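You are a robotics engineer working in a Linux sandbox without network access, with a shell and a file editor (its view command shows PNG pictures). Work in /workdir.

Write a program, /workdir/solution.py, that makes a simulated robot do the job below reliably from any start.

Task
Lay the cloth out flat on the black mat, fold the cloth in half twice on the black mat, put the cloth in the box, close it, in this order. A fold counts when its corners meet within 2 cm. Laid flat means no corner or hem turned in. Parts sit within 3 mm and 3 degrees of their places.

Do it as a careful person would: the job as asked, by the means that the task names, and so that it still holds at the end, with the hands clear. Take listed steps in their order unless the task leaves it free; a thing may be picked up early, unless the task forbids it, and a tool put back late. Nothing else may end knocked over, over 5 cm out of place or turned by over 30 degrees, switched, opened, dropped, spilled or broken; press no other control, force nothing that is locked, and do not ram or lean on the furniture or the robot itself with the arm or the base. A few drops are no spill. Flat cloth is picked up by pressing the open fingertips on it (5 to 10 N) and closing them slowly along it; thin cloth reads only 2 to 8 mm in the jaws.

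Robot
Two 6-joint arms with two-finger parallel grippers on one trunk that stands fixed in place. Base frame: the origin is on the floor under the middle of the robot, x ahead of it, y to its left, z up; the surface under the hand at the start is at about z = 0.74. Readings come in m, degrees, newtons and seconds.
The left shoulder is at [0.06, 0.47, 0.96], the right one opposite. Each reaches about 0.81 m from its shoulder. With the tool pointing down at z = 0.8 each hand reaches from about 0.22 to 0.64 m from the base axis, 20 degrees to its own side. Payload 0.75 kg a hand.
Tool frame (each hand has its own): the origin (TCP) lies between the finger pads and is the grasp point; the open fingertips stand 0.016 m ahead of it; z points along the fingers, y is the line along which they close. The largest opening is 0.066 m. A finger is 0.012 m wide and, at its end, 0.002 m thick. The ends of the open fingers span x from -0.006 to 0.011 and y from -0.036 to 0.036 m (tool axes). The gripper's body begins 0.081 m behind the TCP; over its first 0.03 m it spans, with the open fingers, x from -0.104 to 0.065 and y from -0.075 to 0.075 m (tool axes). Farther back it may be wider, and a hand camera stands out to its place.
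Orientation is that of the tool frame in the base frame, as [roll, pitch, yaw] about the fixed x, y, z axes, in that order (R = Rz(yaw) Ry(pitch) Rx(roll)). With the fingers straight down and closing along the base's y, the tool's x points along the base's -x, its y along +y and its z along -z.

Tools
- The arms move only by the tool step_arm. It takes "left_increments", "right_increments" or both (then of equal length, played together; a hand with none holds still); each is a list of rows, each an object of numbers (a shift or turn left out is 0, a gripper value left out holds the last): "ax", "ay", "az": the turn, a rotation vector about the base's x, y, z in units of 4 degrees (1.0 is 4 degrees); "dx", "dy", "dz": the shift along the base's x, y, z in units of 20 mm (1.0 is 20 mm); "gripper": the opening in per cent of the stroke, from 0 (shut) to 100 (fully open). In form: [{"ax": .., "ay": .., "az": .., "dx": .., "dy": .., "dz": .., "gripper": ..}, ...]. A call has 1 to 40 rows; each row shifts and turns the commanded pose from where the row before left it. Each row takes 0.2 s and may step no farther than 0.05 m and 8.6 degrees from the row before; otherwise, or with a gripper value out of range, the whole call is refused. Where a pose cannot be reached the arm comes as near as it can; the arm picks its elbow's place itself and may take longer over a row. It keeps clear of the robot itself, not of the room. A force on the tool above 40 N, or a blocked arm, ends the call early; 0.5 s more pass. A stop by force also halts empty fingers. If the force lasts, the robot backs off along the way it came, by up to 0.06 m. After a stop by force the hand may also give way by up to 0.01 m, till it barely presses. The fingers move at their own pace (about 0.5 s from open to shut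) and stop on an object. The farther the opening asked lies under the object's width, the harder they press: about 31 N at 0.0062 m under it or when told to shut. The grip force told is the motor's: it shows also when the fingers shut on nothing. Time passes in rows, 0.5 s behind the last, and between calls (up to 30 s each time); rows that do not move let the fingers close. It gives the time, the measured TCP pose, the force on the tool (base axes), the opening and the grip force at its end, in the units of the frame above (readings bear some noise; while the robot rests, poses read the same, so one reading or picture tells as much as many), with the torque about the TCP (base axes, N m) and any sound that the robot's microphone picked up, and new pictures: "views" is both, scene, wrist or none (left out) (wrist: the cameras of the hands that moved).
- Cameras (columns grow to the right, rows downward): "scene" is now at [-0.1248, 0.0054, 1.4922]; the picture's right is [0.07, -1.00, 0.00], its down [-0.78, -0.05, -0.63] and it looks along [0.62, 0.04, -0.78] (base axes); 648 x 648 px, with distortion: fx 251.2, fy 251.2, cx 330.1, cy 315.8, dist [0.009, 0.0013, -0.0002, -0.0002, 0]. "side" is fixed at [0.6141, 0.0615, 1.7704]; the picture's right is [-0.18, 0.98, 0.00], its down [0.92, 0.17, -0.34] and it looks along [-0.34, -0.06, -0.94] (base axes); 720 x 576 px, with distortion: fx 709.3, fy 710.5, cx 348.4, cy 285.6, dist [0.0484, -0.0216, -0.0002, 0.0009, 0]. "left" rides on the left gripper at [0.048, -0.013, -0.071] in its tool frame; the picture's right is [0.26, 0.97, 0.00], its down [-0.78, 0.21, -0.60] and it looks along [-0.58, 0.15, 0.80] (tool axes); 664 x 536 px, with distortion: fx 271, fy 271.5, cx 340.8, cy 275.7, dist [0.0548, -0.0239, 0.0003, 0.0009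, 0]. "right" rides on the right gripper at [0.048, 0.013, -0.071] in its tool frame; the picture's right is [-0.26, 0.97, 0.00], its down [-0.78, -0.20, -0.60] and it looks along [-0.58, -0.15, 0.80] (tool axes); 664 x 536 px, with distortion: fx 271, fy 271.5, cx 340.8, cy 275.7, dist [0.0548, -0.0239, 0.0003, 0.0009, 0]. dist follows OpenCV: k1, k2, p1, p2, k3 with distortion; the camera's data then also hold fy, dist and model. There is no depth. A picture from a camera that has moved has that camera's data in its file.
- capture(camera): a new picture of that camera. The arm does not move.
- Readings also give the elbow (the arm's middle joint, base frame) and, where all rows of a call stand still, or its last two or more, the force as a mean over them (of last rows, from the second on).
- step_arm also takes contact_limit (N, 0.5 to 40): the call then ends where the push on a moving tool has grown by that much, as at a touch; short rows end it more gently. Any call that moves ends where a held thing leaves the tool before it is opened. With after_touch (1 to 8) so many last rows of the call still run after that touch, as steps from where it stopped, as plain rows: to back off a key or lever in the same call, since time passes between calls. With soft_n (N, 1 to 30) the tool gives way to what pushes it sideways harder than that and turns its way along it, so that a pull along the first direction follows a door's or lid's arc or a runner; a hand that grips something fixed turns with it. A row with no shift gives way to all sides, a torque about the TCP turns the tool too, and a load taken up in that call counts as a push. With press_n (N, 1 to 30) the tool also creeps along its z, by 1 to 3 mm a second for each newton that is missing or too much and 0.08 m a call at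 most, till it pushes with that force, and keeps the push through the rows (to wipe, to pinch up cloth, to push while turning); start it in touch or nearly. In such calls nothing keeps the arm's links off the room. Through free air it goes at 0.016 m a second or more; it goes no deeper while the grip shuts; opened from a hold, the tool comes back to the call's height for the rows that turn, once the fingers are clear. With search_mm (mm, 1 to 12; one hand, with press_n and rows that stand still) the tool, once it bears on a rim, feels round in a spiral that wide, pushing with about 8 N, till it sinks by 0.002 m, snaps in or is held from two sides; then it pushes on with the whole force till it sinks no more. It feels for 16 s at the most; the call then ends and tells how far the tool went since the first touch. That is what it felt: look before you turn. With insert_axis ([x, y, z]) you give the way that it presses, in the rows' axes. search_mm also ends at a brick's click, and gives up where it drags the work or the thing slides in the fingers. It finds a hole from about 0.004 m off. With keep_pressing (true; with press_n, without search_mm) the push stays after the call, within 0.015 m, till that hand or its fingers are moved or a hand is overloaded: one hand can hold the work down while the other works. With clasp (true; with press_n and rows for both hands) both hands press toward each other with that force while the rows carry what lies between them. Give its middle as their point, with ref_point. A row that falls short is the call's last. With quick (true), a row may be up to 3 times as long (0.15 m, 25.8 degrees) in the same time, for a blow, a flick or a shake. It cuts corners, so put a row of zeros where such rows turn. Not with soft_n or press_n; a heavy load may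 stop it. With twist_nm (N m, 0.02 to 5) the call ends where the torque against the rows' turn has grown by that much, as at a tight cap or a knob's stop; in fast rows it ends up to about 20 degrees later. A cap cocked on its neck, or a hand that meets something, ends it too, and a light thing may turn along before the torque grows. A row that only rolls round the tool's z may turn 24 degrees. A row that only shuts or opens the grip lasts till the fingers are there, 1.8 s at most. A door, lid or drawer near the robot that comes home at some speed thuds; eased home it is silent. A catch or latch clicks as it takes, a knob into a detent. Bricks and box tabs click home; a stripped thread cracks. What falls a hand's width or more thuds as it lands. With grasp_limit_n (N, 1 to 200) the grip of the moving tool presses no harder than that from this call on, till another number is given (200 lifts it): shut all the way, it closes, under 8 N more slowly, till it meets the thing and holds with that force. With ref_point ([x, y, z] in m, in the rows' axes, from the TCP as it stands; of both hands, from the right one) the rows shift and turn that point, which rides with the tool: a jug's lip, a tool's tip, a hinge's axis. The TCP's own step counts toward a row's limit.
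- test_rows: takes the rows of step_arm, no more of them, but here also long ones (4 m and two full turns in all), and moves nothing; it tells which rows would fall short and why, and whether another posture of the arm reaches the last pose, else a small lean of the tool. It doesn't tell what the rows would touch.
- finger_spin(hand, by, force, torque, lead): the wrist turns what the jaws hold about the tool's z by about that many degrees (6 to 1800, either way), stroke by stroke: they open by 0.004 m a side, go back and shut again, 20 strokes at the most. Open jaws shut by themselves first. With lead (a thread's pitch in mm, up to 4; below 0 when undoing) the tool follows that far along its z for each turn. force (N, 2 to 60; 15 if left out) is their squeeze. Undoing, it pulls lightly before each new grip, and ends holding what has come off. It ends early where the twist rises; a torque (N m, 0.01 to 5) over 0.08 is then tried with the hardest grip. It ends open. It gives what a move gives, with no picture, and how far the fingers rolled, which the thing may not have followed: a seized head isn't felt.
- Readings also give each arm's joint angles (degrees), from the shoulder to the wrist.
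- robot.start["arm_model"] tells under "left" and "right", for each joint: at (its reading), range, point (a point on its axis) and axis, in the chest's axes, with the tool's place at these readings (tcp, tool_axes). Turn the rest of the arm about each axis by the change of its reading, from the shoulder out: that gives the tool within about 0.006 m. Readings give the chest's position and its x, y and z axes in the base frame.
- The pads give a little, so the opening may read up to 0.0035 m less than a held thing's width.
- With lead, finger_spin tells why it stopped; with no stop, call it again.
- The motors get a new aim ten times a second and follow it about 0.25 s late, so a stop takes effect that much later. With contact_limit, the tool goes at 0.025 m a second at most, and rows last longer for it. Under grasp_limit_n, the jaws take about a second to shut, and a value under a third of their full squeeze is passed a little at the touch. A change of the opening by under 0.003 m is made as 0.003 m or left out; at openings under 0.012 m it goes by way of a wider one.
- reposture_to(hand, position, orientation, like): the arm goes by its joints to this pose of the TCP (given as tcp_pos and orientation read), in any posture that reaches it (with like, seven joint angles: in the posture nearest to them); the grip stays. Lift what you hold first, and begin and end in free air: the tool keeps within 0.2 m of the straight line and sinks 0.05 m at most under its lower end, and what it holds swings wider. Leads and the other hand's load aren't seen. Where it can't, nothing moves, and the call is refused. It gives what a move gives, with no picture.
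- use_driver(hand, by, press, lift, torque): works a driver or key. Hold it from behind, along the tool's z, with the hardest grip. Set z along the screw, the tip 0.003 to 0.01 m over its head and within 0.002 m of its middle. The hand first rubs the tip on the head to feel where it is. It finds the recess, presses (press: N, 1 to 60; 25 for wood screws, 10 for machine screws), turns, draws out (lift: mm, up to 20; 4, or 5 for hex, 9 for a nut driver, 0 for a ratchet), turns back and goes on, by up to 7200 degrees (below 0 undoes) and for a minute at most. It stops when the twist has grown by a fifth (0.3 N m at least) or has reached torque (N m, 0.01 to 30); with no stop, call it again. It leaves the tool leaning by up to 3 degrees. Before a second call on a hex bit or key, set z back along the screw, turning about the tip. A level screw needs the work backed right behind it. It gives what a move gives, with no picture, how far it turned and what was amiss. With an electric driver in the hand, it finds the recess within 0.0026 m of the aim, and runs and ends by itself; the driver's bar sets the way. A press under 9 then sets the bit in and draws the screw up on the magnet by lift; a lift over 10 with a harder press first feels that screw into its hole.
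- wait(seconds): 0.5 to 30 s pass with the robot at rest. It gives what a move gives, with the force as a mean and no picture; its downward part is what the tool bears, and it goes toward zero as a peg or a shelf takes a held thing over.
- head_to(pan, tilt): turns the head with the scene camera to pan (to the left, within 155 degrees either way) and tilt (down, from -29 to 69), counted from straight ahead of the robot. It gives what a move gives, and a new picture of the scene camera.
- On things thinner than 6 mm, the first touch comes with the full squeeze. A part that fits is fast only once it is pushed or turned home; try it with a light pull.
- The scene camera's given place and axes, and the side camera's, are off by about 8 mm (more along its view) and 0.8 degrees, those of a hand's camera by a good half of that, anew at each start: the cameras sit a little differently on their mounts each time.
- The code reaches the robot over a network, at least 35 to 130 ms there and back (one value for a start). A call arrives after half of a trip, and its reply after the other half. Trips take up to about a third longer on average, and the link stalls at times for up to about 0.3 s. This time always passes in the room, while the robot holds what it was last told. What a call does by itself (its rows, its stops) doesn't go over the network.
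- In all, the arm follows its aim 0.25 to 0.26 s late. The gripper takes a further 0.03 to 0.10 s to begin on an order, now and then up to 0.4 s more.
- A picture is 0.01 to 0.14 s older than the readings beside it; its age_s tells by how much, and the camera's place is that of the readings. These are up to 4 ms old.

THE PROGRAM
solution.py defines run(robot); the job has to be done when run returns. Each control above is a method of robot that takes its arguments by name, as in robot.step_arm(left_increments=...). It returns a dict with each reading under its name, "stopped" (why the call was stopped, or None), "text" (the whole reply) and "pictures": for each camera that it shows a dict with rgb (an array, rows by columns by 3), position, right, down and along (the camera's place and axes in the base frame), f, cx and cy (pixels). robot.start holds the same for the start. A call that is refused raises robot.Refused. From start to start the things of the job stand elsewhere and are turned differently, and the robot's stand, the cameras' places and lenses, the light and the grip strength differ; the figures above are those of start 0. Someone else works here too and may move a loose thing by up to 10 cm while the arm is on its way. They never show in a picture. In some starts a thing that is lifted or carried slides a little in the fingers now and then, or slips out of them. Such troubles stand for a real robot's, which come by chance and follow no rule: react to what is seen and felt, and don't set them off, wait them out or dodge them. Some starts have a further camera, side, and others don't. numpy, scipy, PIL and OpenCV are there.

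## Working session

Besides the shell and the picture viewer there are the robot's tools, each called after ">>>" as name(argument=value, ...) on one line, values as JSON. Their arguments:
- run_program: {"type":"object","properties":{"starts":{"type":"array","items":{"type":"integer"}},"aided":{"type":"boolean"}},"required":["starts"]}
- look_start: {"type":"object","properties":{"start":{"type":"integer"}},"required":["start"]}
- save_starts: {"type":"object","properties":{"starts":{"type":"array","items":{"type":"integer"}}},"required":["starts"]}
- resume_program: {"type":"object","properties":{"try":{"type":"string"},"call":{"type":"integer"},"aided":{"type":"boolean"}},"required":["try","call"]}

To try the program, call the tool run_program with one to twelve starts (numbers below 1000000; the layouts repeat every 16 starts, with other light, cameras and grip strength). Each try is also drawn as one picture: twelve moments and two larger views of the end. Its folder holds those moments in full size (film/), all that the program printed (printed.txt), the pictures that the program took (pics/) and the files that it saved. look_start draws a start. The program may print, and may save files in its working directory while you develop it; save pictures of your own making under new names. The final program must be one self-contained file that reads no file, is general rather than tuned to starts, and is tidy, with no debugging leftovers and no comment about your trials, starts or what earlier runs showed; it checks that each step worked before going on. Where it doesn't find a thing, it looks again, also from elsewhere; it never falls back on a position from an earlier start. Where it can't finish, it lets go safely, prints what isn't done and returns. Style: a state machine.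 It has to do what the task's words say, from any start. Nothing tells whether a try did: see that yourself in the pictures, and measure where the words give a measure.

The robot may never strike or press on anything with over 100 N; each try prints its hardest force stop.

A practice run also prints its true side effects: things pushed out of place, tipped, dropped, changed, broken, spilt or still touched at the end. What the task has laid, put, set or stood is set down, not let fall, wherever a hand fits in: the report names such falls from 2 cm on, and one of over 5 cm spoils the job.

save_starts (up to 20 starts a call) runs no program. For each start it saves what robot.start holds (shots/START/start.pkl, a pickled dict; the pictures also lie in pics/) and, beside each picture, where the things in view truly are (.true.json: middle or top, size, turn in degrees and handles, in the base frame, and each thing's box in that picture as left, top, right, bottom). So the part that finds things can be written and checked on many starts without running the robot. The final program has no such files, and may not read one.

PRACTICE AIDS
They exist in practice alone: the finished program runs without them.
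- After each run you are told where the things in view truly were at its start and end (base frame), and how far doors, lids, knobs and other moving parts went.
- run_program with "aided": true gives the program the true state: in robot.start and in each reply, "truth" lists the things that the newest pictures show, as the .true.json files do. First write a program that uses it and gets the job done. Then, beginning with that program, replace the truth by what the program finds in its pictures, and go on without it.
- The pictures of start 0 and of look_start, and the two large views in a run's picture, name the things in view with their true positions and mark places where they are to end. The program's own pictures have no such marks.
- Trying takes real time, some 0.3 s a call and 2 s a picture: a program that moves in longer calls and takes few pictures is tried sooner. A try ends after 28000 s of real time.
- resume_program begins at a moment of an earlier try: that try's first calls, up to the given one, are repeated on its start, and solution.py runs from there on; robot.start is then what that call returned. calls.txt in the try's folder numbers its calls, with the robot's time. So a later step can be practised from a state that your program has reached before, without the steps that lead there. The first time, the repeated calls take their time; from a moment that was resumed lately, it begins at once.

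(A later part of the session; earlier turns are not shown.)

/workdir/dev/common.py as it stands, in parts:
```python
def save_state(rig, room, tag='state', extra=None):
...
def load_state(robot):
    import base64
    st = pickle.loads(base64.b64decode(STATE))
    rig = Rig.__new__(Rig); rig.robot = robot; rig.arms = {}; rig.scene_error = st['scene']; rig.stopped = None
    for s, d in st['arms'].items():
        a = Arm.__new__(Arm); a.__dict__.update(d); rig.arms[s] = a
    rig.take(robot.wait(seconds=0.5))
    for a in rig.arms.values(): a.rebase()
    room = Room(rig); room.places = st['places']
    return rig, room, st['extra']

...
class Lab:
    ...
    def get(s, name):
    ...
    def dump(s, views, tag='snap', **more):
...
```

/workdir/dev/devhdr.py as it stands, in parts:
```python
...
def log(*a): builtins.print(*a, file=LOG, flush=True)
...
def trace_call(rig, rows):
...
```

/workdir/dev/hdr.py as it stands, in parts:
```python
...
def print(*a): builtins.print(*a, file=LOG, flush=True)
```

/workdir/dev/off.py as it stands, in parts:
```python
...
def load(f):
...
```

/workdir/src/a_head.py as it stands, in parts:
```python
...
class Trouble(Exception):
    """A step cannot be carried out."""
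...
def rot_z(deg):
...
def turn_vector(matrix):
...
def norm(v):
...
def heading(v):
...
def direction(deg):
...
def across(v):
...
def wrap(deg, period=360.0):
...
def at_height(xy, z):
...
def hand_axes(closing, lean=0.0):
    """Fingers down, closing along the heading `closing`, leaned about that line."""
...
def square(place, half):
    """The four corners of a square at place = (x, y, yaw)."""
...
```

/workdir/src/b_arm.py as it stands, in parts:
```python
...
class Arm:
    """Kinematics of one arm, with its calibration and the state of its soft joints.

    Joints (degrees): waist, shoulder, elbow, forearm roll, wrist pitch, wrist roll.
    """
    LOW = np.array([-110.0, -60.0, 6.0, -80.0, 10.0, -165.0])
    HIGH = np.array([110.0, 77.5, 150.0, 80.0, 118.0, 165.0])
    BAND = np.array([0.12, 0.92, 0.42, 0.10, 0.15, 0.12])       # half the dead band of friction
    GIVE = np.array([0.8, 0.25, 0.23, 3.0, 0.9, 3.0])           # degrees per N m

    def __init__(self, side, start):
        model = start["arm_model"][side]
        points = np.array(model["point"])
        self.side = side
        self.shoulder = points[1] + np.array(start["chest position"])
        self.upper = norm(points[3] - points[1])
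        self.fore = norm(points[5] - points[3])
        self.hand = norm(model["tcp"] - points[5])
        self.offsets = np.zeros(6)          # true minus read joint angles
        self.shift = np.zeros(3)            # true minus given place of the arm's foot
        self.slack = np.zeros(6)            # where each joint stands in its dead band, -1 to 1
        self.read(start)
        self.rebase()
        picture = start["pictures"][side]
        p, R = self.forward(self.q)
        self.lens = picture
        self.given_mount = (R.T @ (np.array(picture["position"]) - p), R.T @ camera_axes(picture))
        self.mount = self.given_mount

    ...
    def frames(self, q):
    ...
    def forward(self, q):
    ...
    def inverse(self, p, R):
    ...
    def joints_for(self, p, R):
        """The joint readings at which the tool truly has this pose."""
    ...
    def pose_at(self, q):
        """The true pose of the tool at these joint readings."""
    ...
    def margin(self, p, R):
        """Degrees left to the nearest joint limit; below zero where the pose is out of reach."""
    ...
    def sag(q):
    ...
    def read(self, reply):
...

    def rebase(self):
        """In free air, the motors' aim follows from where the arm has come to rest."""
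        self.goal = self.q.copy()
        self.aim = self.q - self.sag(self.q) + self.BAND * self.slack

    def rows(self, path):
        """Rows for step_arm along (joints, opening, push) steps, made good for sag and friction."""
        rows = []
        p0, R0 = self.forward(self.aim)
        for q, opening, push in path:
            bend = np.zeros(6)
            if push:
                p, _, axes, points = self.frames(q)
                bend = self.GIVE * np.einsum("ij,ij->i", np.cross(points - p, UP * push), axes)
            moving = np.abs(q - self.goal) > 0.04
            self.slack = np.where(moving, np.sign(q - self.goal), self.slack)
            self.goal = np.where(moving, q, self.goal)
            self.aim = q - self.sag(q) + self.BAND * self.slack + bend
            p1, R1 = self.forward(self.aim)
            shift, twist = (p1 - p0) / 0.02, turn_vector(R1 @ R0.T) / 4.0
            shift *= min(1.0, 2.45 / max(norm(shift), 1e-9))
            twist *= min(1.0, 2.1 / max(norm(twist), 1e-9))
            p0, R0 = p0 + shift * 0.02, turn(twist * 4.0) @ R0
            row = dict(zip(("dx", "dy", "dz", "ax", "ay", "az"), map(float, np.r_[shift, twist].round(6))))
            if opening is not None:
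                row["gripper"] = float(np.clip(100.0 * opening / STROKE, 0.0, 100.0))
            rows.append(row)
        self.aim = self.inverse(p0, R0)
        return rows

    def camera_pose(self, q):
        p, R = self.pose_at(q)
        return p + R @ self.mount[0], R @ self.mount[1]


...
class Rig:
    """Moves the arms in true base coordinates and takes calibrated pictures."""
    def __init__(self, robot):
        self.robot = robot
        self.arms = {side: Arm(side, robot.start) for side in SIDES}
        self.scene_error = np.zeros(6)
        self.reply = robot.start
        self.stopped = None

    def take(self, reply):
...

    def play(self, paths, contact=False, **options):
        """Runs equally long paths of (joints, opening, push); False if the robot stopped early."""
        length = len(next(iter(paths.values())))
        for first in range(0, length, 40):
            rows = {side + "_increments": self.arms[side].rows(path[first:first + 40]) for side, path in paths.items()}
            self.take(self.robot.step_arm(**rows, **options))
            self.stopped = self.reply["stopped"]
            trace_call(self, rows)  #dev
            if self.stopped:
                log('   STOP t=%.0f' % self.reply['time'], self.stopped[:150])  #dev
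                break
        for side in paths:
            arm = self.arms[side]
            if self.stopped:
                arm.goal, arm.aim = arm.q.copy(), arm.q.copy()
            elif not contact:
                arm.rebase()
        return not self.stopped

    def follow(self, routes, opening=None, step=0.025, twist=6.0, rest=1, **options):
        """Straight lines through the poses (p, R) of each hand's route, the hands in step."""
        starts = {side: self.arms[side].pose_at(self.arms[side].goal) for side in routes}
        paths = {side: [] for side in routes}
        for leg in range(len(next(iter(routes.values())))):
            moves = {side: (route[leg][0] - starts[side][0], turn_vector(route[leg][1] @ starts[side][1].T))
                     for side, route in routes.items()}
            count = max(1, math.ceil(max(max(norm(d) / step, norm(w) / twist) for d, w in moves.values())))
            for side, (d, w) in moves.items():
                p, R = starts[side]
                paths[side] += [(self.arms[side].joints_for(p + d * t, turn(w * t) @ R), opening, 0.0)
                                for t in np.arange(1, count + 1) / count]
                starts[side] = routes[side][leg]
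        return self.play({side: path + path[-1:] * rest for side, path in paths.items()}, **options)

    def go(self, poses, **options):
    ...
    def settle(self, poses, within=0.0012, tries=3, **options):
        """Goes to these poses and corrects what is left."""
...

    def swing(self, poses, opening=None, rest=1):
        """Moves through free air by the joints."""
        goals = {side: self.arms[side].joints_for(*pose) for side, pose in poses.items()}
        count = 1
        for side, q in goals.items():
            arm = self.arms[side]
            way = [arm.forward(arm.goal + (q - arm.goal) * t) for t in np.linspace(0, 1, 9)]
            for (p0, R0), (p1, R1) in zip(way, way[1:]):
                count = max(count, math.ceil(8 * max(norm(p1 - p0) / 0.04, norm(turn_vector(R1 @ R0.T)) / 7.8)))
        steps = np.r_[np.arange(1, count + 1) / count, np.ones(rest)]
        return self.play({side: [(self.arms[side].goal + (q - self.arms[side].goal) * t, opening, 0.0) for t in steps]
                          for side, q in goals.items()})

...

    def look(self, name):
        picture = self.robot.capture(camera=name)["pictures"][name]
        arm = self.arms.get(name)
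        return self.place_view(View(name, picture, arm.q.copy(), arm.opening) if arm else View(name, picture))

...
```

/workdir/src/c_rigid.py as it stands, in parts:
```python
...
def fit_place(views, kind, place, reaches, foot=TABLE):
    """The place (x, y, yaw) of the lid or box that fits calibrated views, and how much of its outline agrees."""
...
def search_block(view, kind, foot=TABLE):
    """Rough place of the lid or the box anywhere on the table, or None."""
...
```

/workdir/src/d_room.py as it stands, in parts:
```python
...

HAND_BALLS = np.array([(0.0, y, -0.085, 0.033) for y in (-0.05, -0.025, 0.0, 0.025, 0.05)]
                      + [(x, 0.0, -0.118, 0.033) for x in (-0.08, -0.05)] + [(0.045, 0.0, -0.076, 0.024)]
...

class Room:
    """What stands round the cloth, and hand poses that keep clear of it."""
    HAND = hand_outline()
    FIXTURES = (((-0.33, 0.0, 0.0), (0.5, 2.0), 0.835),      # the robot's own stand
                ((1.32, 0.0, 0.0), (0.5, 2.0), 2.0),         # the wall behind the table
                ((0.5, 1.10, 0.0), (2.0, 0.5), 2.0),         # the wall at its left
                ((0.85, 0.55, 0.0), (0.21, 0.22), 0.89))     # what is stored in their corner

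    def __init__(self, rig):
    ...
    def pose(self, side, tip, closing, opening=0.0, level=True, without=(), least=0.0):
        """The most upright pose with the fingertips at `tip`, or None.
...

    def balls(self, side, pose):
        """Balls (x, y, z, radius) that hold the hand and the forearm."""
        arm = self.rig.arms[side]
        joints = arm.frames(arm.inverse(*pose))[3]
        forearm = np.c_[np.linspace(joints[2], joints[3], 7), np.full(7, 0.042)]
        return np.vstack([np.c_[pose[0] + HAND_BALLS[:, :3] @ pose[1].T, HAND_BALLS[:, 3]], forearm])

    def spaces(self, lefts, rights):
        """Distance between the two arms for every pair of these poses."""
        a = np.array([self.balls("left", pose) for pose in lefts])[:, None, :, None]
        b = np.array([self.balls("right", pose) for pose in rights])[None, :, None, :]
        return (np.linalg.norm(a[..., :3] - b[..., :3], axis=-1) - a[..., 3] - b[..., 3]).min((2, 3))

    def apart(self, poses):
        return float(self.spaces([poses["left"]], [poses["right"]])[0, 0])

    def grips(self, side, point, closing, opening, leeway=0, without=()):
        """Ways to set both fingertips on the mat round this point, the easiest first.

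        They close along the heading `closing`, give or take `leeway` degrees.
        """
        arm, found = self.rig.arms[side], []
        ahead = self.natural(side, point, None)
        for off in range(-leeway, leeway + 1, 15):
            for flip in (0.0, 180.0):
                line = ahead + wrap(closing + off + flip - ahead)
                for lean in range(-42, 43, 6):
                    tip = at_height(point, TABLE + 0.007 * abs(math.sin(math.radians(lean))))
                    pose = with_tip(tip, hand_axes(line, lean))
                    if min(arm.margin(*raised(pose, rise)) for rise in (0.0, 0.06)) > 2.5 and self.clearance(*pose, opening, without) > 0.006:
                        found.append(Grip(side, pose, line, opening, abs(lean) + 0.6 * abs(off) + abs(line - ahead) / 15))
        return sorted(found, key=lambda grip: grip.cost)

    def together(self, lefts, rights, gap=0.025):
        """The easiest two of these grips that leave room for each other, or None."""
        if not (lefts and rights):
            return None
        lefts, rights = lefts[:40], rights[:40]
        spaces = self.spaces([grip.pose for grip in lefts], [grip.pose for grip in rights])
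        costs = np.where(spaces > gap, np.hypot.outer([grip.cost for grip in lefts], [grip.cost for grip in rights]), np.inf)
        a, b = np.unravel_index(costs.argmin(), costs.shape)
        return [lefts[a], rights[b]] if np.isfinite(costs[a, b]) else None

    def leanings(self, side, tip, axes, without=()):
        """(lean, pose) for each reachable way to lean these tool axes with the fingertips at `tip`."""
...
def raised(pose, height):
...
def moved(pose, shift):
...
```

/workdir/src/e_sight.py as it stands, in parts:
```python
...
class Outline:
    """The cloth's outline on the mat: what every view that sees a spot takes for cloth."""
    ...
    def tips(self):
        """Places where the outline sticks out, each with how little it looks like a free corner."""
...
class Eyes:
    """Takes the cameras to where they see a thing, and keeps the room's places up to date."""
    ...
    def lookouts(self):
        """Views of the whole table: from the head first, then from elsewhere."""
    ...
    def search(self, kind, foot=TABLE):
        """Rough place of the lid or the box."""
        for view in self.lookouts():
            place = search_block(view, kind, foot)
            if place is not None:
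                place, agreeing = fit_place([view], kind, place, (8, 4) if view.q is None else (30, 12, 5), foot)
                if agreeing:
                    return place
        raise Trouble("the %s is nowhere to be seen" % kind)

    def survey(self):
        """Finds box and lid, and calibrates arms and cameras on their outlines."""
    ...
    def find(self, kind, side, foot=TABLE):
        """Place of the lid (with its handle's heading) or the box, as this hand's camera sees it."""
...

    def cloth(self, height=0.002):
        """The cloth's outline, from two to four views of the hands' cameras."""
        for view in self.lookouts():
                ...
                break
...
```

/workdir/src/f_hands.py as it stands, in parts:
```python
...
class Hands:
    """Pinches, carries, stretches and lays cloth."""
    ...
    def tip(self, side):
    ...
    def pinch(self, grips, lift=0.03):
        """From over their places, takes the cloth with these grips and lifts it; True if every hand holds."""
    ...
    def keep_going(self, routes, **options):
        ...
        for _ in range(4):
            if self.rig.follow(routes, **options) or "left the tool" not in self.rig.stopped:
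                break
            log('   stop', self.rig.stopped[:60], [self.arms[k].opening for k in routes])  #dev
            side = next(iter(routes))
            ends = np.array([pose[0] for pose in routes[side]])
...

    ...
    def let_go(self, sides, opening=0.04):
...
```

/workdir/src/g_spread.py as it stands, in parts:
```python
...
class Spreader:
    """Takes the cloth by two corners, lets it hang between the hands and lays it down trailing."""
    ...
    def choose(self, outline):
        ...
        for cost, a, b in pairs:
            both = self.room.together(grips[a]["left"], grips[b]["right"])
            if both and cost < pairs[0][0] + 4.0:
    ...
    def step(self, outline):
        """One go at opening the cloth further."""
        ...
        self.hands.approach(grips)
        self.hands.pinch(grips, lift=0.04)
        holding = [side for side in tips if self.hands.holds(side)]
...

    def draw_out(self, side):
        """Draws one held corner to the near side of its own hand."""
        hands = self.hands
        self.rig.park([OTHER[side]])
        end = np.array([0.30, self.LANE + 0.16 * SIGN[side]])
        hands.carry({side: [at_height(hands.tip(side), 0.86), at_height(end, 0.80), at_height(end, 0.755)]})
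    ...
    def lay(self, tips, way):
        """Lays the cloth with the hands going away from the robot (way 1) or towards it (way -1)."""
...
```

```bash
cd /workdir; python3 - <<'P'
s=open('src/b_arm.py').read()
s=s.replace('''        self.slack = np.zeros(6)            # where each joint stands in its dead band, -1 to 1
''','''        self.slack = np.zeros(6)            # where each joint stands in its dead band, -1 to 1
        self.push = 0.0                     # downward force of the last row
''')
a=s.index('    def rebase(self):'); b=s.index('            p1, R1 = self.forward(self.aim)')
s=s[:a]+'''    def aim_for(self, q, push):
        """The motors' aim that brings the joints to q and presses down there."""
        p, _, axes, points = self.frames(q)
        bend = self.GIVE * np.einsum("ij,ij->i", np.cross(points - p, UP * push), axes)
        return q - self.sag(q) + self.BAND * self.slack + bend

    def rebase(self, push=0.0):
        """The motors' aim follows from where the arm has come to rest."""
        self.goal = self.q.copy()
        self.aim = self.aim_for(self.q, push)

    def rows(self, path):
        """Rows for step_arm along (joints, opening, push) steps, made good for sag and friction."""
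        rows = []
        p0, R0 = self.forward(self.aim)
        for q, opening, self.push in path:
            moving = np.abs(q - self.goal) > 0.04
            self.slack = np.where(moving, np.sign(q - self.goal), self.slack)
            self.goal = np.where(moving, q, self.goal)
            self.aim = self.aim_for(q, self.push)
'''+s[b:]
s=s.replace('''    def camera_pose(self, q):''','''    def balls(self, pose):
        """Balls (x, y, z, radius) that hold the hand and the forearm."""
        joints = self.frames(self.inverse(*pose))[3]
        forearm = np.c_[np.linspace(joints[2], joints[3], 7), np.full(7, 0.042)]
        return np.vstack([np.c_[pose[0] + self.BALLS[:, :3] @ pose[1].T, self.BALLS[:, 3]], forearm])

    def camera_pose(self, q):''')
s=s.replace('''# degrees per N m
''','''# degrees per N m
    BALLS = np.array([(0.0, y, -0.085, 0.033) for y in (-0.05, -0.025, 0.0, 0.025, 0.05)]
                     + [(x, 0.0, -0.118, 0.033) for x in (-0.08, -0.05)] + [(0.045, 0.0, -0.076, 0.024)]
                     + [(0.0, 0.0, z, 0.036) for z in (-0.13, -0.165, -0.2)]
                     + [(0.0, y, z, r) for y in (-0.024, 0.024) for z, r in ((-0.045, 0.030), (-0.005, 0.021))])
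''')
a=s.index('    def play(self'); b=s.index('    def follow(self')
s=s[:a]+'''    def spaces(self, lefts, rights):
        """Distance between the two arms for every pair of these poses."""
        a = np.array([self.arms["left"].balls(pose) for pose in lefts])[:, None, :, None]
        b = np.array([self.arms["right"].balls(pose) for pose in rights])[None, :, None, :]
        return (np.linalg.norm(a[..., :3] - b[..., :3], axis=-1) - a[..., 3] - b[..., 3]).min((2, 3))

    def space_along(self, paths):
        """The least distance between the arms on these paths."""
        length = len(next(iter(paths.values())))
        poses = [[arm.pose_at(paths[side][k][0] if side in paths else arm.q) for k in range(length)] for side, arm in self.arms.items()]
        return min(self.spaces([left], [right])[0, 0] for left, right in zip(*poses))

    def play(self, paths, contact=False, **options):
        """Runs equally long paths of (joints, opening, push); False if the robot stopped early."""
        if self.space_along(paths) < min(0.0, self.space_along({"left": [(self.arms["left"].q,)]}) - 0.002):
            raise Trouble("the arms would meet")
        for first in range(0, len(next(iter(paths.values()))), 40):
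            rows = {side + "_increments": self.arms[side].rows(path[first:first + 40]) for side, path in paths.items()}
            self.take(self.robot.step_arm(**rows, **options))
            short = [str(text) for key, text in self.reply.items() if "out of reach" in key]
            self.stopped = self.reply["stopped"] or " ".join(short)
            trace_call(self, rows)  #dev
            if self.stopped:
                log('   STOP t=%.0f' % self.reply['time'], self.stopped[:150])  #dev
                break
        for side in paths:
            if self.stopped or not contact:
                self.arms[side].rebase(self.arms[side].push if self.slipped() else 0.0)
        if short and not contact:
            raise Trouble("an arm fell short of its way")
        return not self.stopped

    def slipped(self):
        """Whether the last move was stopped only because something moved in the jaws."""
        return "left the tool" in self.stopped

'''+s[b:]
s=s.replace('self.stopped = None','self.stopped = ""')
a=s.index('    def swing(self'); b=s.index('    def look(self')
s=s[:a]+'''    def swing_paths(self, poses, opening, rest):
        goals = {side: self.arms[side].joints_for(*pose) for side, pose in poses.items()}
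        count = 1
        for side, q in goals.items():
            arm = self.arms[side]
            way = [arm.forward(arm.goal + (q - arm.goal) * t) for t in np.linspace(0, 1, 9)]
            for (p0, R0), (p1, R1) in zip(way, way[1:]):
                count = max(count, math.ceil(8 * max(norm(p1 - p0) / 0.04, norm(turn_vector(R1 @ R0.T)) / 7.8)))
        steps = np.r_[np.arange(1, count + 1) / count, np.ones(rest)]
        return {side: [(self.arms[side].goal + (q - self.arms[side].goal) * t, opening, 0.0) for t in steps] for side, q in goals.items()}

    def swing(self, poses, opening=None, rest=1):
        """Moves through free air by the joints; two arms that would come close go one after the other."""
        turns = [poses] + [{side: pose} for side, pose in poses.items() if len(poses) > 1]
        paths = [self.swing_paths(part, opening, rest) for part in turns]
        spaces = [min(0.02, self.space_along(path)) for path in paths]
        first = int(np.argmax(spaces))
        self.play(paths[first])
        others = {side: pose for side, pose in poses.items() if side not in turns[first]}
        if others:
            self.play(self.swing_paths(others, opening, rest))

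    def parked(self, side):
        arm = self.arms[side]
        return arm.shoulder + [0.25, -0.05 * SIGN[side], 0.06], hand_axes(90.0 - 11.0 * SIGN[side])

    def park(self, sides=SIDES, opening=None):
        """Takes these hands out of the way and out of the head's view."""
        away = {side: self.parked(side) for side in sides if norm(self.arms[side].p - self.parked(side)[0]) > 0.03}
        if away:
            self.swing(away, opening)

'''+s[b:]
open('src/b_arm.py','w').write(s)

s=open('src/d_room.py').read()
a=s.index('HAND_BALLS = '); b=s.index('class Room:')
s=s[:a]+s[b:]
a=s.index('    def balls(self'); b=s.index('    def grips(self')
s=s[:a]+s[b:]
s=s.replace('self.spaces(','self.rig.spaces(')
s=s.replace('def grips(self, side, point, closing, opening, leeway=0, without=()):','def grips(self, side, point, closing, opening, leeway=0, height=TABLE, without=()):').replace('Ways to set both fingertips on the mat round this point','Ways to set both fingertips down round this point').replace('tip = at_height(point, TABLE + 0.007','tip = at_height(point, height + 0.007')
s=s.replace('def together(self, lefts, rights, gap=0.025):','def together(self, lefts, rights, gap):')
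open('src/d_room.py','w').write(s)

s=open('src/f_hands.py').read()
s=s.replace('''or "left the tool" not in self.rig.stopped:''','''or not self.rig.slipped():''')
s=s.replace('''            log('   stop', self.rig.stopped[:60], [self.arms[k].opening for k in routes])  #dev\n''','')
open('src/f_hands.py','w').write(s)

s=open('src/g_spread.py').read()
s=s.replace('grips[b]["right"])','grips[b]["right"], 0.04)')
a=s.index('        self.hands.pinch(grips, lift=0.04)'); b=s.index('    def draw_out')
s=s[:a]+'''        if not self.hands.pinch(grips, lift=0.02):
            self.hands.let_go(list(tips))
        elif len(grips) == 1:
            self.draw_out(grips[0].side)
        else:
            line = tips["left"].point - tips["right"].point
            self.lay(tips, 1.0 if (outline.middle - tips["left"].point) @ across(line) > 0 else -1.0)

'''+s[b:]
s=s.replace('''        self.rig.park([OTHER[side]])
        end = np''','''        end = np''')
open('src/g_spread.py','w').write(s)

s=open('src/e_sight.py').read()
s=s.replace('''        for view in self.lookouts():
            rough = Outline([view], 0.01)
            if rough.area > 0.004:
                break
''','''        for view in self.lookouts():
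            rough = Outline([view], 0.01)
            if rough.area > 0.004:
                self.watch(view)
                break
''')
s=s.replace('''    def cloth(self, height=0.002):''','''    def watch(self, view):
        """Notices where box or lid have been moved."""
        for kind, place in self.room.places.items():
            if view.q is None and fit_place([view], kind, place, (4,))[1] < 25:
                found = search_block(view, kind)
                log('WATCH', kind, place, found)  #dev
                if found is not None:
                    self.room.places[kind] = fit_place([view], kind, found, (8, 4))[0]

    def cloth(self, height=0.002):''')
open('src/e_sight.py','w').write(s)
P
sed -i "s/rig.stopped = None/rig.stopped = ''/; s/a = Arm.__new__(Arm); a.__dict__/a = Arm.__new__(Arm); a.push = 0.0; a.__dict__/" dev/common.py
cat > src/g_box.py <<'P'

# ---------------------------------------------------------------- box and lid

def taken_along(pose, place, goal, rise=0.0):
    """The pose of a hand once it has taken a thing from one place (x, y, yaw) to another."""
    Z = rot_z(goal[2] - place[2])
    return at_height(goal, rise) + Z @ (pose[0] - at_height(place, 0.0)), Z @ pose[1]


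class Mover:
    """Slides the box by a wall and carries the lid by its handle."""
    HANDLE = (0.013, 0.022)       # openings of the jaws on the lid's handle
    WALL = (0.0012, 0.009)        # and on the wall of the box
    SEAT = BOX_HEIGHT - LID_PLATE[0]

    def __init__(self, rig, room, eyes):
        self.rig, self.room, self.eyes = rig, room, eyes

    def jaws(self, side, opening):
        self.rig.play({side: [(self.rig.arms[side].goal, opening, 0.0)] * 4}, contact=True)

    def holds(self, side, openings):
        return openings[0] < self.rig.arms[side].opening < openings[1]

    def plan(self, grips, place, goals, rise=0.0):
        """The easiest grip, and the goal, with which the thing can be taken all the way."""
        options = [(grip.cost + abs(goal[2] - place[2]) / 12, grip, goal) for grip in grips for goal in goals]
        for _, grip, goal in sorted(options, key=lambda option: option[0]):
            arm = self.rig.arms[grip.side]
            way = [taken_along(grip.pose, place, place + (goal - place) * t, rise) for t in np.linspace(0, 1, 13)]
            joints = np.array([arm.joints_for(*pose) for pose in way])
            if min(arm.margin(*pose) for pose in way) > 1.5 and np.abs(np.diff(joints, axis=0)).max() < 90.0:
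                return grip, goal
        raise Trouble("no grip takes it all the way")

    def grasp(self, grip, openings):
        """Shuts the jaws on what lies under the grip; False, with the hand clear again, if it is not there."""
        rig, side = self.rig, grip.side
        rig.swing({side: raised(grip.pose, 0.11)}, grip.opening, rest=0)
        rig.go({side: raised(grip.pose, 0.035)})
        if rig.settle({side: grip.pose}, step=0.008, tries=2) and norm(rig.arms[side].p - grip.pose[0]) < 0.006:
            self.jaws(side, max(0.0, openings[0] - 0.005))
            log('  GRASP', side, rig.arms[side].opening, (rig.arms[side].p - grip.pose[0]) * 1000)  #dev
            if self.holds(side, openings):
                return True
        self.release(side, grip.opening)
        return False

    def release(self, side, opening):
        arm = self.rig.arms[side]
        self.jaws(side, opening)
        self.rig.follow({side: [raised((arm.p, arm.R), 0.03), raised((arm.p, arm.R), 0.11)]}, step=0.02, rest=0)

    def slide_box(self, spot):
        """One go at sliding the box to this spot."""
        box = self.eyes.find("box", "left")
        outward = max((direction(box[2] + 90.0 * k) for k in range(4)), key=lambda way: way @ (spot - box[:2]))
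        grips = self.room.grips("left", box[:2] + outward * (BOX_HALF - 0.0025), heading(outward), 0.035,
                                height=TABLE + BOX_HEIGHT - 0.02, without=("box",))
        grip, goal = self.plan(grips, box, [np.r_[spot, box[2]]])
        if self.grasp(grip, self.WALL):
            end = taken_along(grip.pose, box, goal)
            self.rig.follow({"left": [raised(grip.pose, 0.003), raised(end, 0.003), end]}, step=0.015, contact=True)
            self.release("left", 0.03)
            self.room.places["box"] = goal

    def take_lid(self, side, goals, foot=TABLE, rise=0.0):
        """Grasps the handle; returns the lid's place, the grip and the goal it suits, or None."""
        lid = self.eyes.find("lid", side, foot)
        grips = self.room.grips(side, lid, lid[2] + 90.0, 0.05, height=foot + LID_PLATE[1] + 0.005, without=("lid",))
        goals = [np.r_[goal[:2], lid[2] + wrap(goal[2] - lid[2]) + extra] for goal in goals for extra in (-360.0, 0.0, 360.0)]
        grip, goal = self.plan(grips, lid, goals, rise)
        return (lid, grip, goal) if self.grasp(grip, self.HANDLE) else None

    def move_lid(self, side, goals):
        """One go at setting the lid down at one of these places on the mat."""
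        taken = self.take_lid(side, goals)
        if taken:
            lid, grip, goal = taken
            way = [taken_along(grip.pose, lid, lid + (goal - lid) * t, 0.016) for t in np.linspace(0, 1, 5)]
            if self.rig.follow({side: way}, step=0.02):
                self.rig.go({side: taken_along(grip.pose, lid, goal)}, step=0.006, contact=True)
                self.room.places["lid"] = goal
            self.release(side, grip.opening)

    def close_box(self):
        """One go at setting the lid on the box."""
        rig, arm = self.rig, self.rig.arms["left"]
        box = self.eyes.find("box", "left")
        taken = self.take_lid("left", [box + [0.0, 0.0, 90.0 * k] for k in range(4)], rise=BOX_HEIGHT)
        if not taken:
            return
        lid, grip, goal = taken
        held = arm.p.copy(), arm.R.copy()
        rig.follow({"left": [taken_along(held, lid, lid + (goal - lid) * t, BOX_HEIGHT + 0.018) for t in np.linspace(0, 1, 5)]}, step=0.018)
        seat = taken_along(held, lid, goal, self.SEAT)
        rig.settle({"left": raised(seat, 0.016)}, within=0.0007, tries=4)
        log('  OVER', (arm.p - seat[0]) * 1000, turn_vector(arm.R @ seat[1].T), arm.opening, JOB.get('box lid'), JOB.get('cloth box')); JOB.dump([rig.look('left'), rig.look('scene')], 'over')  #dev
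        rig.go({"left": raised(seat, -0.002)}, step=0.003, contact=True)
        log('  SEAT', (arm.p - seat[0]) * 1000, turn_vector(arm.R @ seat[1].T), arm.force, JOB.get('box lid'), JOB.get('cloth box'))  #dev
        self.release("left", grip.opening)
        self.room.places["lid"] = goal
P
cat > dev/e34.py <<'P'
def setup(robot):
    global JOB, rig, room, L, E, H, S, M
    rig = Rig(robot); room = Room(rig); JOB = L = Lab(rig, room)
    E = Eyes(rig, room); H = Hands(rig, room); S = Spreader(rig, room, E, H); M = Mover(rig, room, E)

def clear():
    for _ in range(4):
        if square(room.places['lid'], BOX_HALF)[:, 1].max() < -0.30: break
        M.move_lid('right', [np.array([0.36, -0.47, 90.0 * k]) for k in range(4)]); rig.park(); E.watch(rig.look('scene'))
    for _ in range(4):
        if square(room.places['box'], BOX_HALF)[:, 1].min() > 0.225: break
        M.slide_box(np.array([0.41, 0.39])); rig.park(); E.watch(rig.look('scene'))
    log('CLEARED', room.places, L.get('box lid'), L.get('cloth box'))

def run(robot):
    setup(robot); E.survey(); style = int(abs(robot.start['left_tcp_pos'][0]) * 1e4) % 3
    log('STYLE', style); L.text = 'ABC'[style]
    clear()
    if style == 0: S.INSET, S.OPENING = 0.016, 0.05
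    if style == 1: S.INSET, S.OPENING = 0.024, 0.044
    if style == 2: S.corner_grips = lambda side, tip: room.grips(side, tip.point - tip.outward * 0.02, heading(tip.outward), 0.05, leeway=30)
    for it in range(7):
        o = E.cloth(); save_state(rig, room, 's%d' % it, S.held)
        if it == 6: break
        try: S.step(o)
        except Trouble as e:
            log('TROUBLE', e); H.let_go(SIDES)
P
dev/mk.sh dev/e34.py; python3 - <<'P'
import pickle
for n in range(32): print(n, int(abs(pickle.load(open('/workdir/shots/%d/start.pkl'%n,'rb'))['left_tcp_pos'][0])*1e4)%3, end='; ')
P
```

```text
built
0 1; 1 0; 2 1; 3 1; 4 0; 5 1; 6 2; 7 2; 8 2; 9 0; 10 2; 11 2; 12 1; 13 2; 14 2; 15 2; 16 1; 17 0; 18 2; 19 2; 20 1; 21 0; 22 1; 23 0; 24 0; 25 0; 26 0; 27 1; 28 2; 29 2; 30 0; 31 2; 
```

>>> run_program(starts=[1,4,9,24,0,3,5,12,6,7,10,13], aided=true)

```text
start 1: the program ran to its end; ended at 358 s after 226 calls; force stops 0; side effects: none; picture: runs/056_start1/film.png
truly, at the start (base frame, m): cloth middle [0.428, 0.006, 0.763], its own corners [[0.342, 0.072, 0.741], [0.4, -0.017, 0.741], [0.429, -0.097, 0.741], [0.507, 0.082, 0.741]], 20% lying open; black mat top [0.483, 0.03, 0.74], turned -90.0 degrees; box top [0.466, 0.338, 0.744], turned 126.0 degrees; cloth box middle [0.466, 0.338, 0.77], turned 126.0 degrees; box lid middle [0.364, -0.271, 0.759], turned 175.0 degrees
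truly, at the end (base frame, m): cloth middle [0.409, -0.014, 0.745], its own corners [[0.546, 0.157, 0.741], [0.288, 0.118, 0.744], [0.257, -0.155, 0.746], [0.556, -0.162, 0.741]], 82% lying open; black mat top [0.483, 0.03, 0.74], turned -90.0 degrees; box top [0.417, 0.387, 0.744], turned 126.0 degrees; cloth box middle [0.417, 0.387, 0.77], turned 126.0 degrees; box lid middle [0.367, -0.469, 0.759], turned 180.0 degrees

start 4: the program ran to its end; ended at 397 s after 250 calls; force stops 0; side effects: none; picture: runs/056_start4/film.png
truly, at the start (base frame, m): cloth middle [0.455, -0.025, 0.768], its own corners [[0.396, 0.062, 0.741], [0.44, -0.027, 0.741], [0.417, -0.122, 0.741], [0.533, 0.056, 0.75]], 18% lying open; black mat top [0.483, 0.03, 0.74], turned -90.0 degrees; box top [0.463, 0.39, 0.744], turned -78.0 degrees; cloth box middle [0.463, 0.39, 0.77], turned -78.0 degrees; box lid middle [0.455, -0.331, 0.759], turned 24.0 degrees
truly, at the end (base frame, m): cloth middle [0.417, -0.025, 0.744], its own corners [[0.573, 0.123, 0.745], [0.287, 0.113, 0.741], [0.287, -0.173, 0.741], [0.566, -0.157, 0.741]], 89% lying open; black mat top [0.483, 0.03, 0.74], turned -90.0 degrees; box top [0.463, 0.39, 0.744], turned -78.0 degrees; cloth box middle [0.463, 0.39, 0.77], turned -78.0 degrees; box lid middle [0.356, -0.472, 0.759], turned 0.0 degrees

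start 9: the program ran to its end; ended at 340 s after 229 calls; force stops 0; side effects: none; picture: runs/056_start9/film.png
truly, at the start (base frame, m): cloth middle [0.506, -0.022, 0.766], its own corners [[0.406, 0.018, 0.741], [0.491, -0.04, 0.741], [0.524, -0.122, 0.742], [0.525, 0.037, 0.741]], 20% lying open; black mat top [0.583, -0.02, 0.74], turned -90.0 degrees; box top [0.535, 0.232, 0.744], turned -21.0 degrees; cloth box middle [0.535, 0.232, 0.77], turned -21.0 degrees; box lid middle [0.549, -0.302, 0.759], turned 18.0 degrees
truly, at the end (base frame, m): cloth middle [0.336, -0.005, 0.749], its own corners [[0.263, 0.071, 0.759], [0.378, 0.033, 0.741], [0.318, -0.215, 0.751], [0.519, 0.018, 0.745]], 56% lying open; black mat top [0.583, -0.02, 0.74], turned -90.0 degrees; box top [0.41, 0.39, 0.744], turned -22.0 degrees; cloth box middle [0.41, 0.39, 0.77], turned -22.0 degrees; box lid middle [0.363, -0.467, 0.759], turned 0.0 degrees

start 24: the program ran to its end; ended at 375 s after 216 calls; force stops 0; side effects: none; picture: runs/056_start24/film.png
truly, at the start (base frame, m): cloth middle [0.515, 0.004, 0.765], its own corners [[0.417, 0.065, 0.741], [0.496, -0.016, 0.741], [0.524, -0.073, 0.741], [0.528, 0.066, 0.741]], 20% lying open; black mat top [0.533, -0.02, 0.74], turned -90.0 degrees; box top [0.467, 0.376, 0.744], turned -169.0 degrees; cloth box middle [0.467, 0.376, 0.77], turned -169.0 degrees; box lid middle [0.484, -0.312, 0.759], turned 31.0 degrees
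truly, at the end (base frame, m): cloth middle [0.442, -0.036, 0.744], its own corners [[0.273, 0.106, 0.741], [0.578, 0.112, 0.741], [0.578, -0.142, 0.741], [0.319, -0.188, 0.741]], 85% lying open; black mat top [0.533, -0.02, 0.74], turned -90.0 degrees; box top [0.467, 0.376, 0.744], turned -169.0 degrees; cloth box middle [0.467, 0.376, 0.77], turned -169.0 degrees; box lid middle [0.36, -0.471, 0.759], turned 0.0 degrees

start 0: the program ran to its end; ended at 366 s after 237 calls; force stops 0; side effects: none; picture: runs/056_start0/film.png
truly, at the start (base frame, m): cloth middle [0.454, 0.008, 0.764], its own corners [[0.368, 0.081, 0.741], [0.45, -0.004, 0.741], [0.454, -0.095, 0.751], [0.493, 0.087, 0.741]], 21% lying open; box top [0.416, 0.294, 0.744], turned -4.0 degrees; cloth box middle [0.416, 0.294, 0.77], turned -4.0 degrees; box lid middle [0.383, -0.254, 0.759], turned 94.0 degrees
truly, at the end (base frame, m): cloth middle [0.41, -0.029, 0.744], its own corners [[0.251, 0.12, 0.754], [0.562, 0.118, 0.741], [0.521, -0.16, 0.741], [0.266, -0.181, 0.749]], 85% lying open; black mat top [0.483, 0.03, 0.74], turned -90.0 degrees; box top [0.413, 0.384, 0.744], turned -4.0 degrees; cloth box middle [0.413, 0.384, 0.77], turned -4.0 degrees; box lid middle [0.36, -0.467, 0.759], turned 89.0 degrees

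start 3: the program ran to its end; ended at 355 s after 242 calls; force stops 0; side effects: none; picture: runs/056_start3/film.png
truly, at the start (base frame, m): cloth middle [0.488, -0.063, 0.765], its own corners [[0.409, 0.015, 0.741], [0.475, -0.07, 0.741], [0.469, -0.171, 0.741], [0.588, 0.008, 0.741]], 22% lying open; black mat top [0.533, -0.02, 0.74], turned -90.0 degrees; box top [0.421, 0.308, 0.744], turned -88.0 degrees; cloth box middle [0.421, 0.308, 0.77], turned -88.0 degrees; box lid middle [0.482, -0.359, 0.759], turned -97.0 degrees
truly, at the end (base frame, m): cloth middle [0.34, -0.033, 0.745], its own corners [[0.275, 0.183, 0.757], [0.496, -0.01, 0.743], [0.272, -0.226, 0.741], [0.453, -0.039, 0.752]], 51% lying open; black mat top [0.533, -0.02, 0.74], turned -90.0 degrees; box top [0.411, 0.383, 0.744], turned -89.0 degrees; cloth box middle [0.411, 0.383, 0.77], turned -89.0 degrees; box lid middle [0.353, -0.471, 0.759], turned -91.0 degrees

start 5: the program crashed; ended at 119 s after 75 calls; force stops 0; side effects: none; picture: runs/056_start5/film.png
truly, at the start (base frame, m): cloth middle [0.526, 0.017, 0.761], its own corners [[0.444, 0.099, 0.741], [0.504, -0.003, 0.741], [0.536, -0.06, 0.77], [0.565, 0.101, 0.741]], 25% lying open; black mat top [0.533, 0.03, 0.74], turned -90.0 degrees; box top [0.509, 0.263, 0.744], turned 47.0 degrees; cloth box middle [0.509, 0.263, 0.77], turned 47.0 degrees; box lid middle [0.595, -0.219, 0.759], turned -91.0 degrees; head body middle [0.447, -1.04, 0.776], turned -90.0 degrees
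truly, at the end (base frame, m): cloth middle [0.526, 0.017, 0.761], its own corners [[0.444, 0.099, 0.741], [0.504, -0.003, 0.741], [0.536, -0.06, 0.77], [0.565, 0.101, 0.741]], 25% lying open; black mat top [0.533, 0.03, 0.74], turned -90.0 degrees; box top [0.509, 0.263, 0.744], turned 47.0 degrees; cloth box middle [0.509, 0.263, 0.77], turned 47.0 degrees; box lid middle [0.354, -0.467, 0.759], turned -90.0 degrees; swabs carton middle [0.773, 0.483, 0.845], turned -92.0 degrees; polish carton middle [0.773, 0.477, 0.775], turned -90.0 degrees
Traceback (most recent call last):
  File "solution.py", line 1455, in run
    clear()
    ~~~~~^^
  File "solution.py", line 1449, in clear
    M.slide_box(np.array([0.41, 0.39])); rig.park(); E.watch(rig.look('scene'))
    ~~~~~~~~~~~^^^^^^^^^^^^^^^^^^^^^^^^
  File "solution.py", line 1220, in slide_box
    box = self.eyes.find("box", "left")
  File "solution.py", line 996, in find
    raise Trouble("the %s cannot be made out" % kind)
<run_path>.Trouble: the box cannot be made out

start 12: the program ran to its end; ended at 364 s after 256 calls; force stops 0; side effects: none; picture: runs/056_start12/film.png
truly, at the start (base frame, m): cloth middle [0.523, 0.007, 0.763], its own corners [[0.438, 0.077, 0.741], [0.51, -0.01, 0.741], [0.509, -0.085, 0.743], [0.551, 0.115, 0.746]], 19% lying open; black mat top [0.583, -0.02, 0.74], turned -90.0 degrees; box top [0.458, 0.263, 0.744], turned 119.0 degrees; cloth box middle [0.458, 0.263, 0.77], turned 119.0 degrees; box lid middle [0.53, -0.327, 0.759], turned 142.0 degrees
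truly, at the end (base frame, m): cloth middle [0.399, -0.034, 0.744], its own corners [[0.565, 0.115, 0.742], [0.529, -0.199, 0.742], [0.249, -0.16, 0.755], [0.265, 0.11, 0.741]], 87% lying open; black mat top [0.583, -0.02, 0.74], turned -90.0 degrees; box top [0.404, 0.384, 0.744], turned 118.0 degrees; cloth box middle [0.404, 0.384, 0.77], turned 118.0 degrees; box lid middle [0.352, -0.47, 0.759], turned 179.0 degrees

start 6: the program ran to its end; ended at 415 s after 260 calls; force stops 0; side effects: none; picture: runs/056_start6/film.png
truly, at the start (base frame, m): cloth middle [0.406, -0.037, 0.765], its own corners [[0.328, 0.036, 0.741], [0.4, -0.056, 0.741], [0.419, -0.141, 0.741], [0.401, 0.059, 0.749]], 19% lying open; black mat top [0.533, -0.02, 0.74], turned -90.0 degrees; box top [0.395, 0.281, 0.744], turned 45.0 degrees; cloth box middle [0.395, 0.281, 0.77], turned 45.0 degrees; box lid middle [0.475, -0.324, 0.759], turned -81.0 degrees
truly, at the end (base frame, m): cloth middle [0.436, -0.014, 0.742], its own corners [[0.276, 0.136, 0.741], [0.573, 0.12, 0.741], [0.585, -0.163, 0.765], [0.291, -0.16, 0.751]], 97% lying open; black mat top [0.533, -0.02, 0.74], turned -90.0 degrees; box top [0.41, 0.386, 0.744], turned 46.0 degrees; cloth box middle [0.41, 0.386, 0.77], turned 46.0 degrees; box lid middle [0.357, -0.47, 0.759], turned -91.0 degrees

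start 7: the program ran to its end; ended at 353 s after 225 calls; force stops 0; side effects: none; picture: runs/056_start7/film.png
truly, at the start (base frame, m): cloth middle [0.44, -0.002, 0.765], its own corners [[0.339, 0.046, 0.741], [0.424, -0.017, 0.741], [0.452, -0.08, 0.758], [0.436, 0.087, 0.741]], 22% lying open; black mat top [0.483, -0.02, 0.74], turned -90.0 degrees; box top [0.452, 0.231, 0.744], turned 157.0 degrees; cloth box middle [0.452, 0.231, 0.77], turned 157.0 degrees; box lid middle [0.443, -0.403, 0.759], turned -180.0 degrees
truly, at the end (base frame, m): cloth middle [0.423, 0.009, 0.744], its own corners [[0.271, 0.082, 0.758], [0.273, -0.124, 0.742], [0.581, -0.131, 0.741], [0.55, 0.048, 0.755]], 76% lying open; black mat top [0.483, -0.02, 0.74], turned -90.0 degrees; box top [0.408, 0.387, 0.744], turned 157.0 degrees; cloth box middle [0.408, 0.387, 0.77], turned 157.0 degrees; box lid middle [0.358, -0.471, 0.759], turned 180.0 degrees

start 10: the program ran to its end; ended at 368 s after 233 calls; force stops 0; side effects: none; picture: runs/056_start10/film.png
truly, at the start (base frame, m): cloth middle [0.473, 0.01, 0.764], its own corners [[0.381, 0.072, 0.741], [0.45, 0.002, 0.741], [0.474, -0.088, 0.741], [0.546, 0.041, 0.741]], 19% lying open; black mat top [0.583, 0.03, 0.74], turned -90.0 degrees; box top [0.569, 0.252, 0.744], turned 179.0 degrees; cloth box middle [0.569, 0.252, 0.77], turned 179.0 degrees; box lid middle [0.537, -0.27, 0.759], turned 130.0 degrees
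truly, at the end (base frame, m): cloth middle [0.431, -0.004, 0.743], its own corners [[0.282, 0.146, 0.741], [0.274, -0.151, 0.741], [0.588, -0.156, 0.748], [0.568, 0.117, 0.741]], 91% lying open; black mat top [0.583, 0.03, 0.74], turned -90.0 degrees; box top [0.412, 0.382, 0.744], turned 178.0 degrees; cloth box middle [0.412, 0.382, 0.77], turned 178.0 degrees; box lid middle [0.353, -0.474, 0.759], turned 90.0 degrees

start 13: the program crashed; ended at 66 s after 42 calls; force stops 0; side effects: none; picture: runs/056_start13/film.png
truly, at the start (base frame, m): cloth middle [0.499, -0.037, 0.764], its own corners [[0.409, 0.034, 0.741], [0.478, -0.05, 0.741], [0.505, -0.149, 0.741], [0.538, 0.042, 0.741]], 21% lying open; black mat top [0.533, -0.02, 0.74], turned -90.0 degrees; box top [0.517, 0.269, 0.744], turned -167.0 degrees; cloth box middle [0.517, 0.269, 0.77], turned -167.0 degrees; box lid middle [0.633, -0.274, 0.759], turned 101.0 degrees
truly, at the end (base frame, m): cloth middle [0.499, -0.037, 0.764], its own corners [[0.409, 0.034, 0.741], [0.478, -0.05, 0.741], [0.505, -0.149, 0.741], [0.538, 0.042, 0.741]], 21% lying open; black mat top [0.533, -0.02, 0.74], turned -90.0 degrees; box top [0.517, 0.269, 0.744], turned -167.0 degrees; cloth box middle [0.517, 0.269, 0.77], turned -167.0 degrees; box lid middle [0.633, -0.274, 0.759], turned 101.0 degrees
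Traceback (most recent call last):
  File "solution.py", line 1455, in run
    clear()
    ~~~~~^^
  File "solution.py", line 1446, in clear
    M.move_lid('right', [np.array([0.36, -0.47, 90.0 * k]) for k in range(4)]); rig.park(); E.watch(rig.look('scene'))
    ~~~~~~~~~~^^^^^^^^^^^^^^^^^^^^^^^^^^^^^^^^^^^^^^^^^^^^^^^^^^^^^^^^^^^^^^^^
  File "solution.py", line 1241, in move_lid
    taken = self.take_lid(side, goals)
  File "solution.py", line 1236, in take_lid
    grip, goal = self.plan(grips, lid, goals, rise)
                 ~~~~~~~~~^^^^^^^^^^^^^^^^^^^^^^^^^
  File "solution.py", line 1198, in plan
    raise Trouble("no grip takes it all the way")
<run_path>.Trouble: no grip takes it all the way
```

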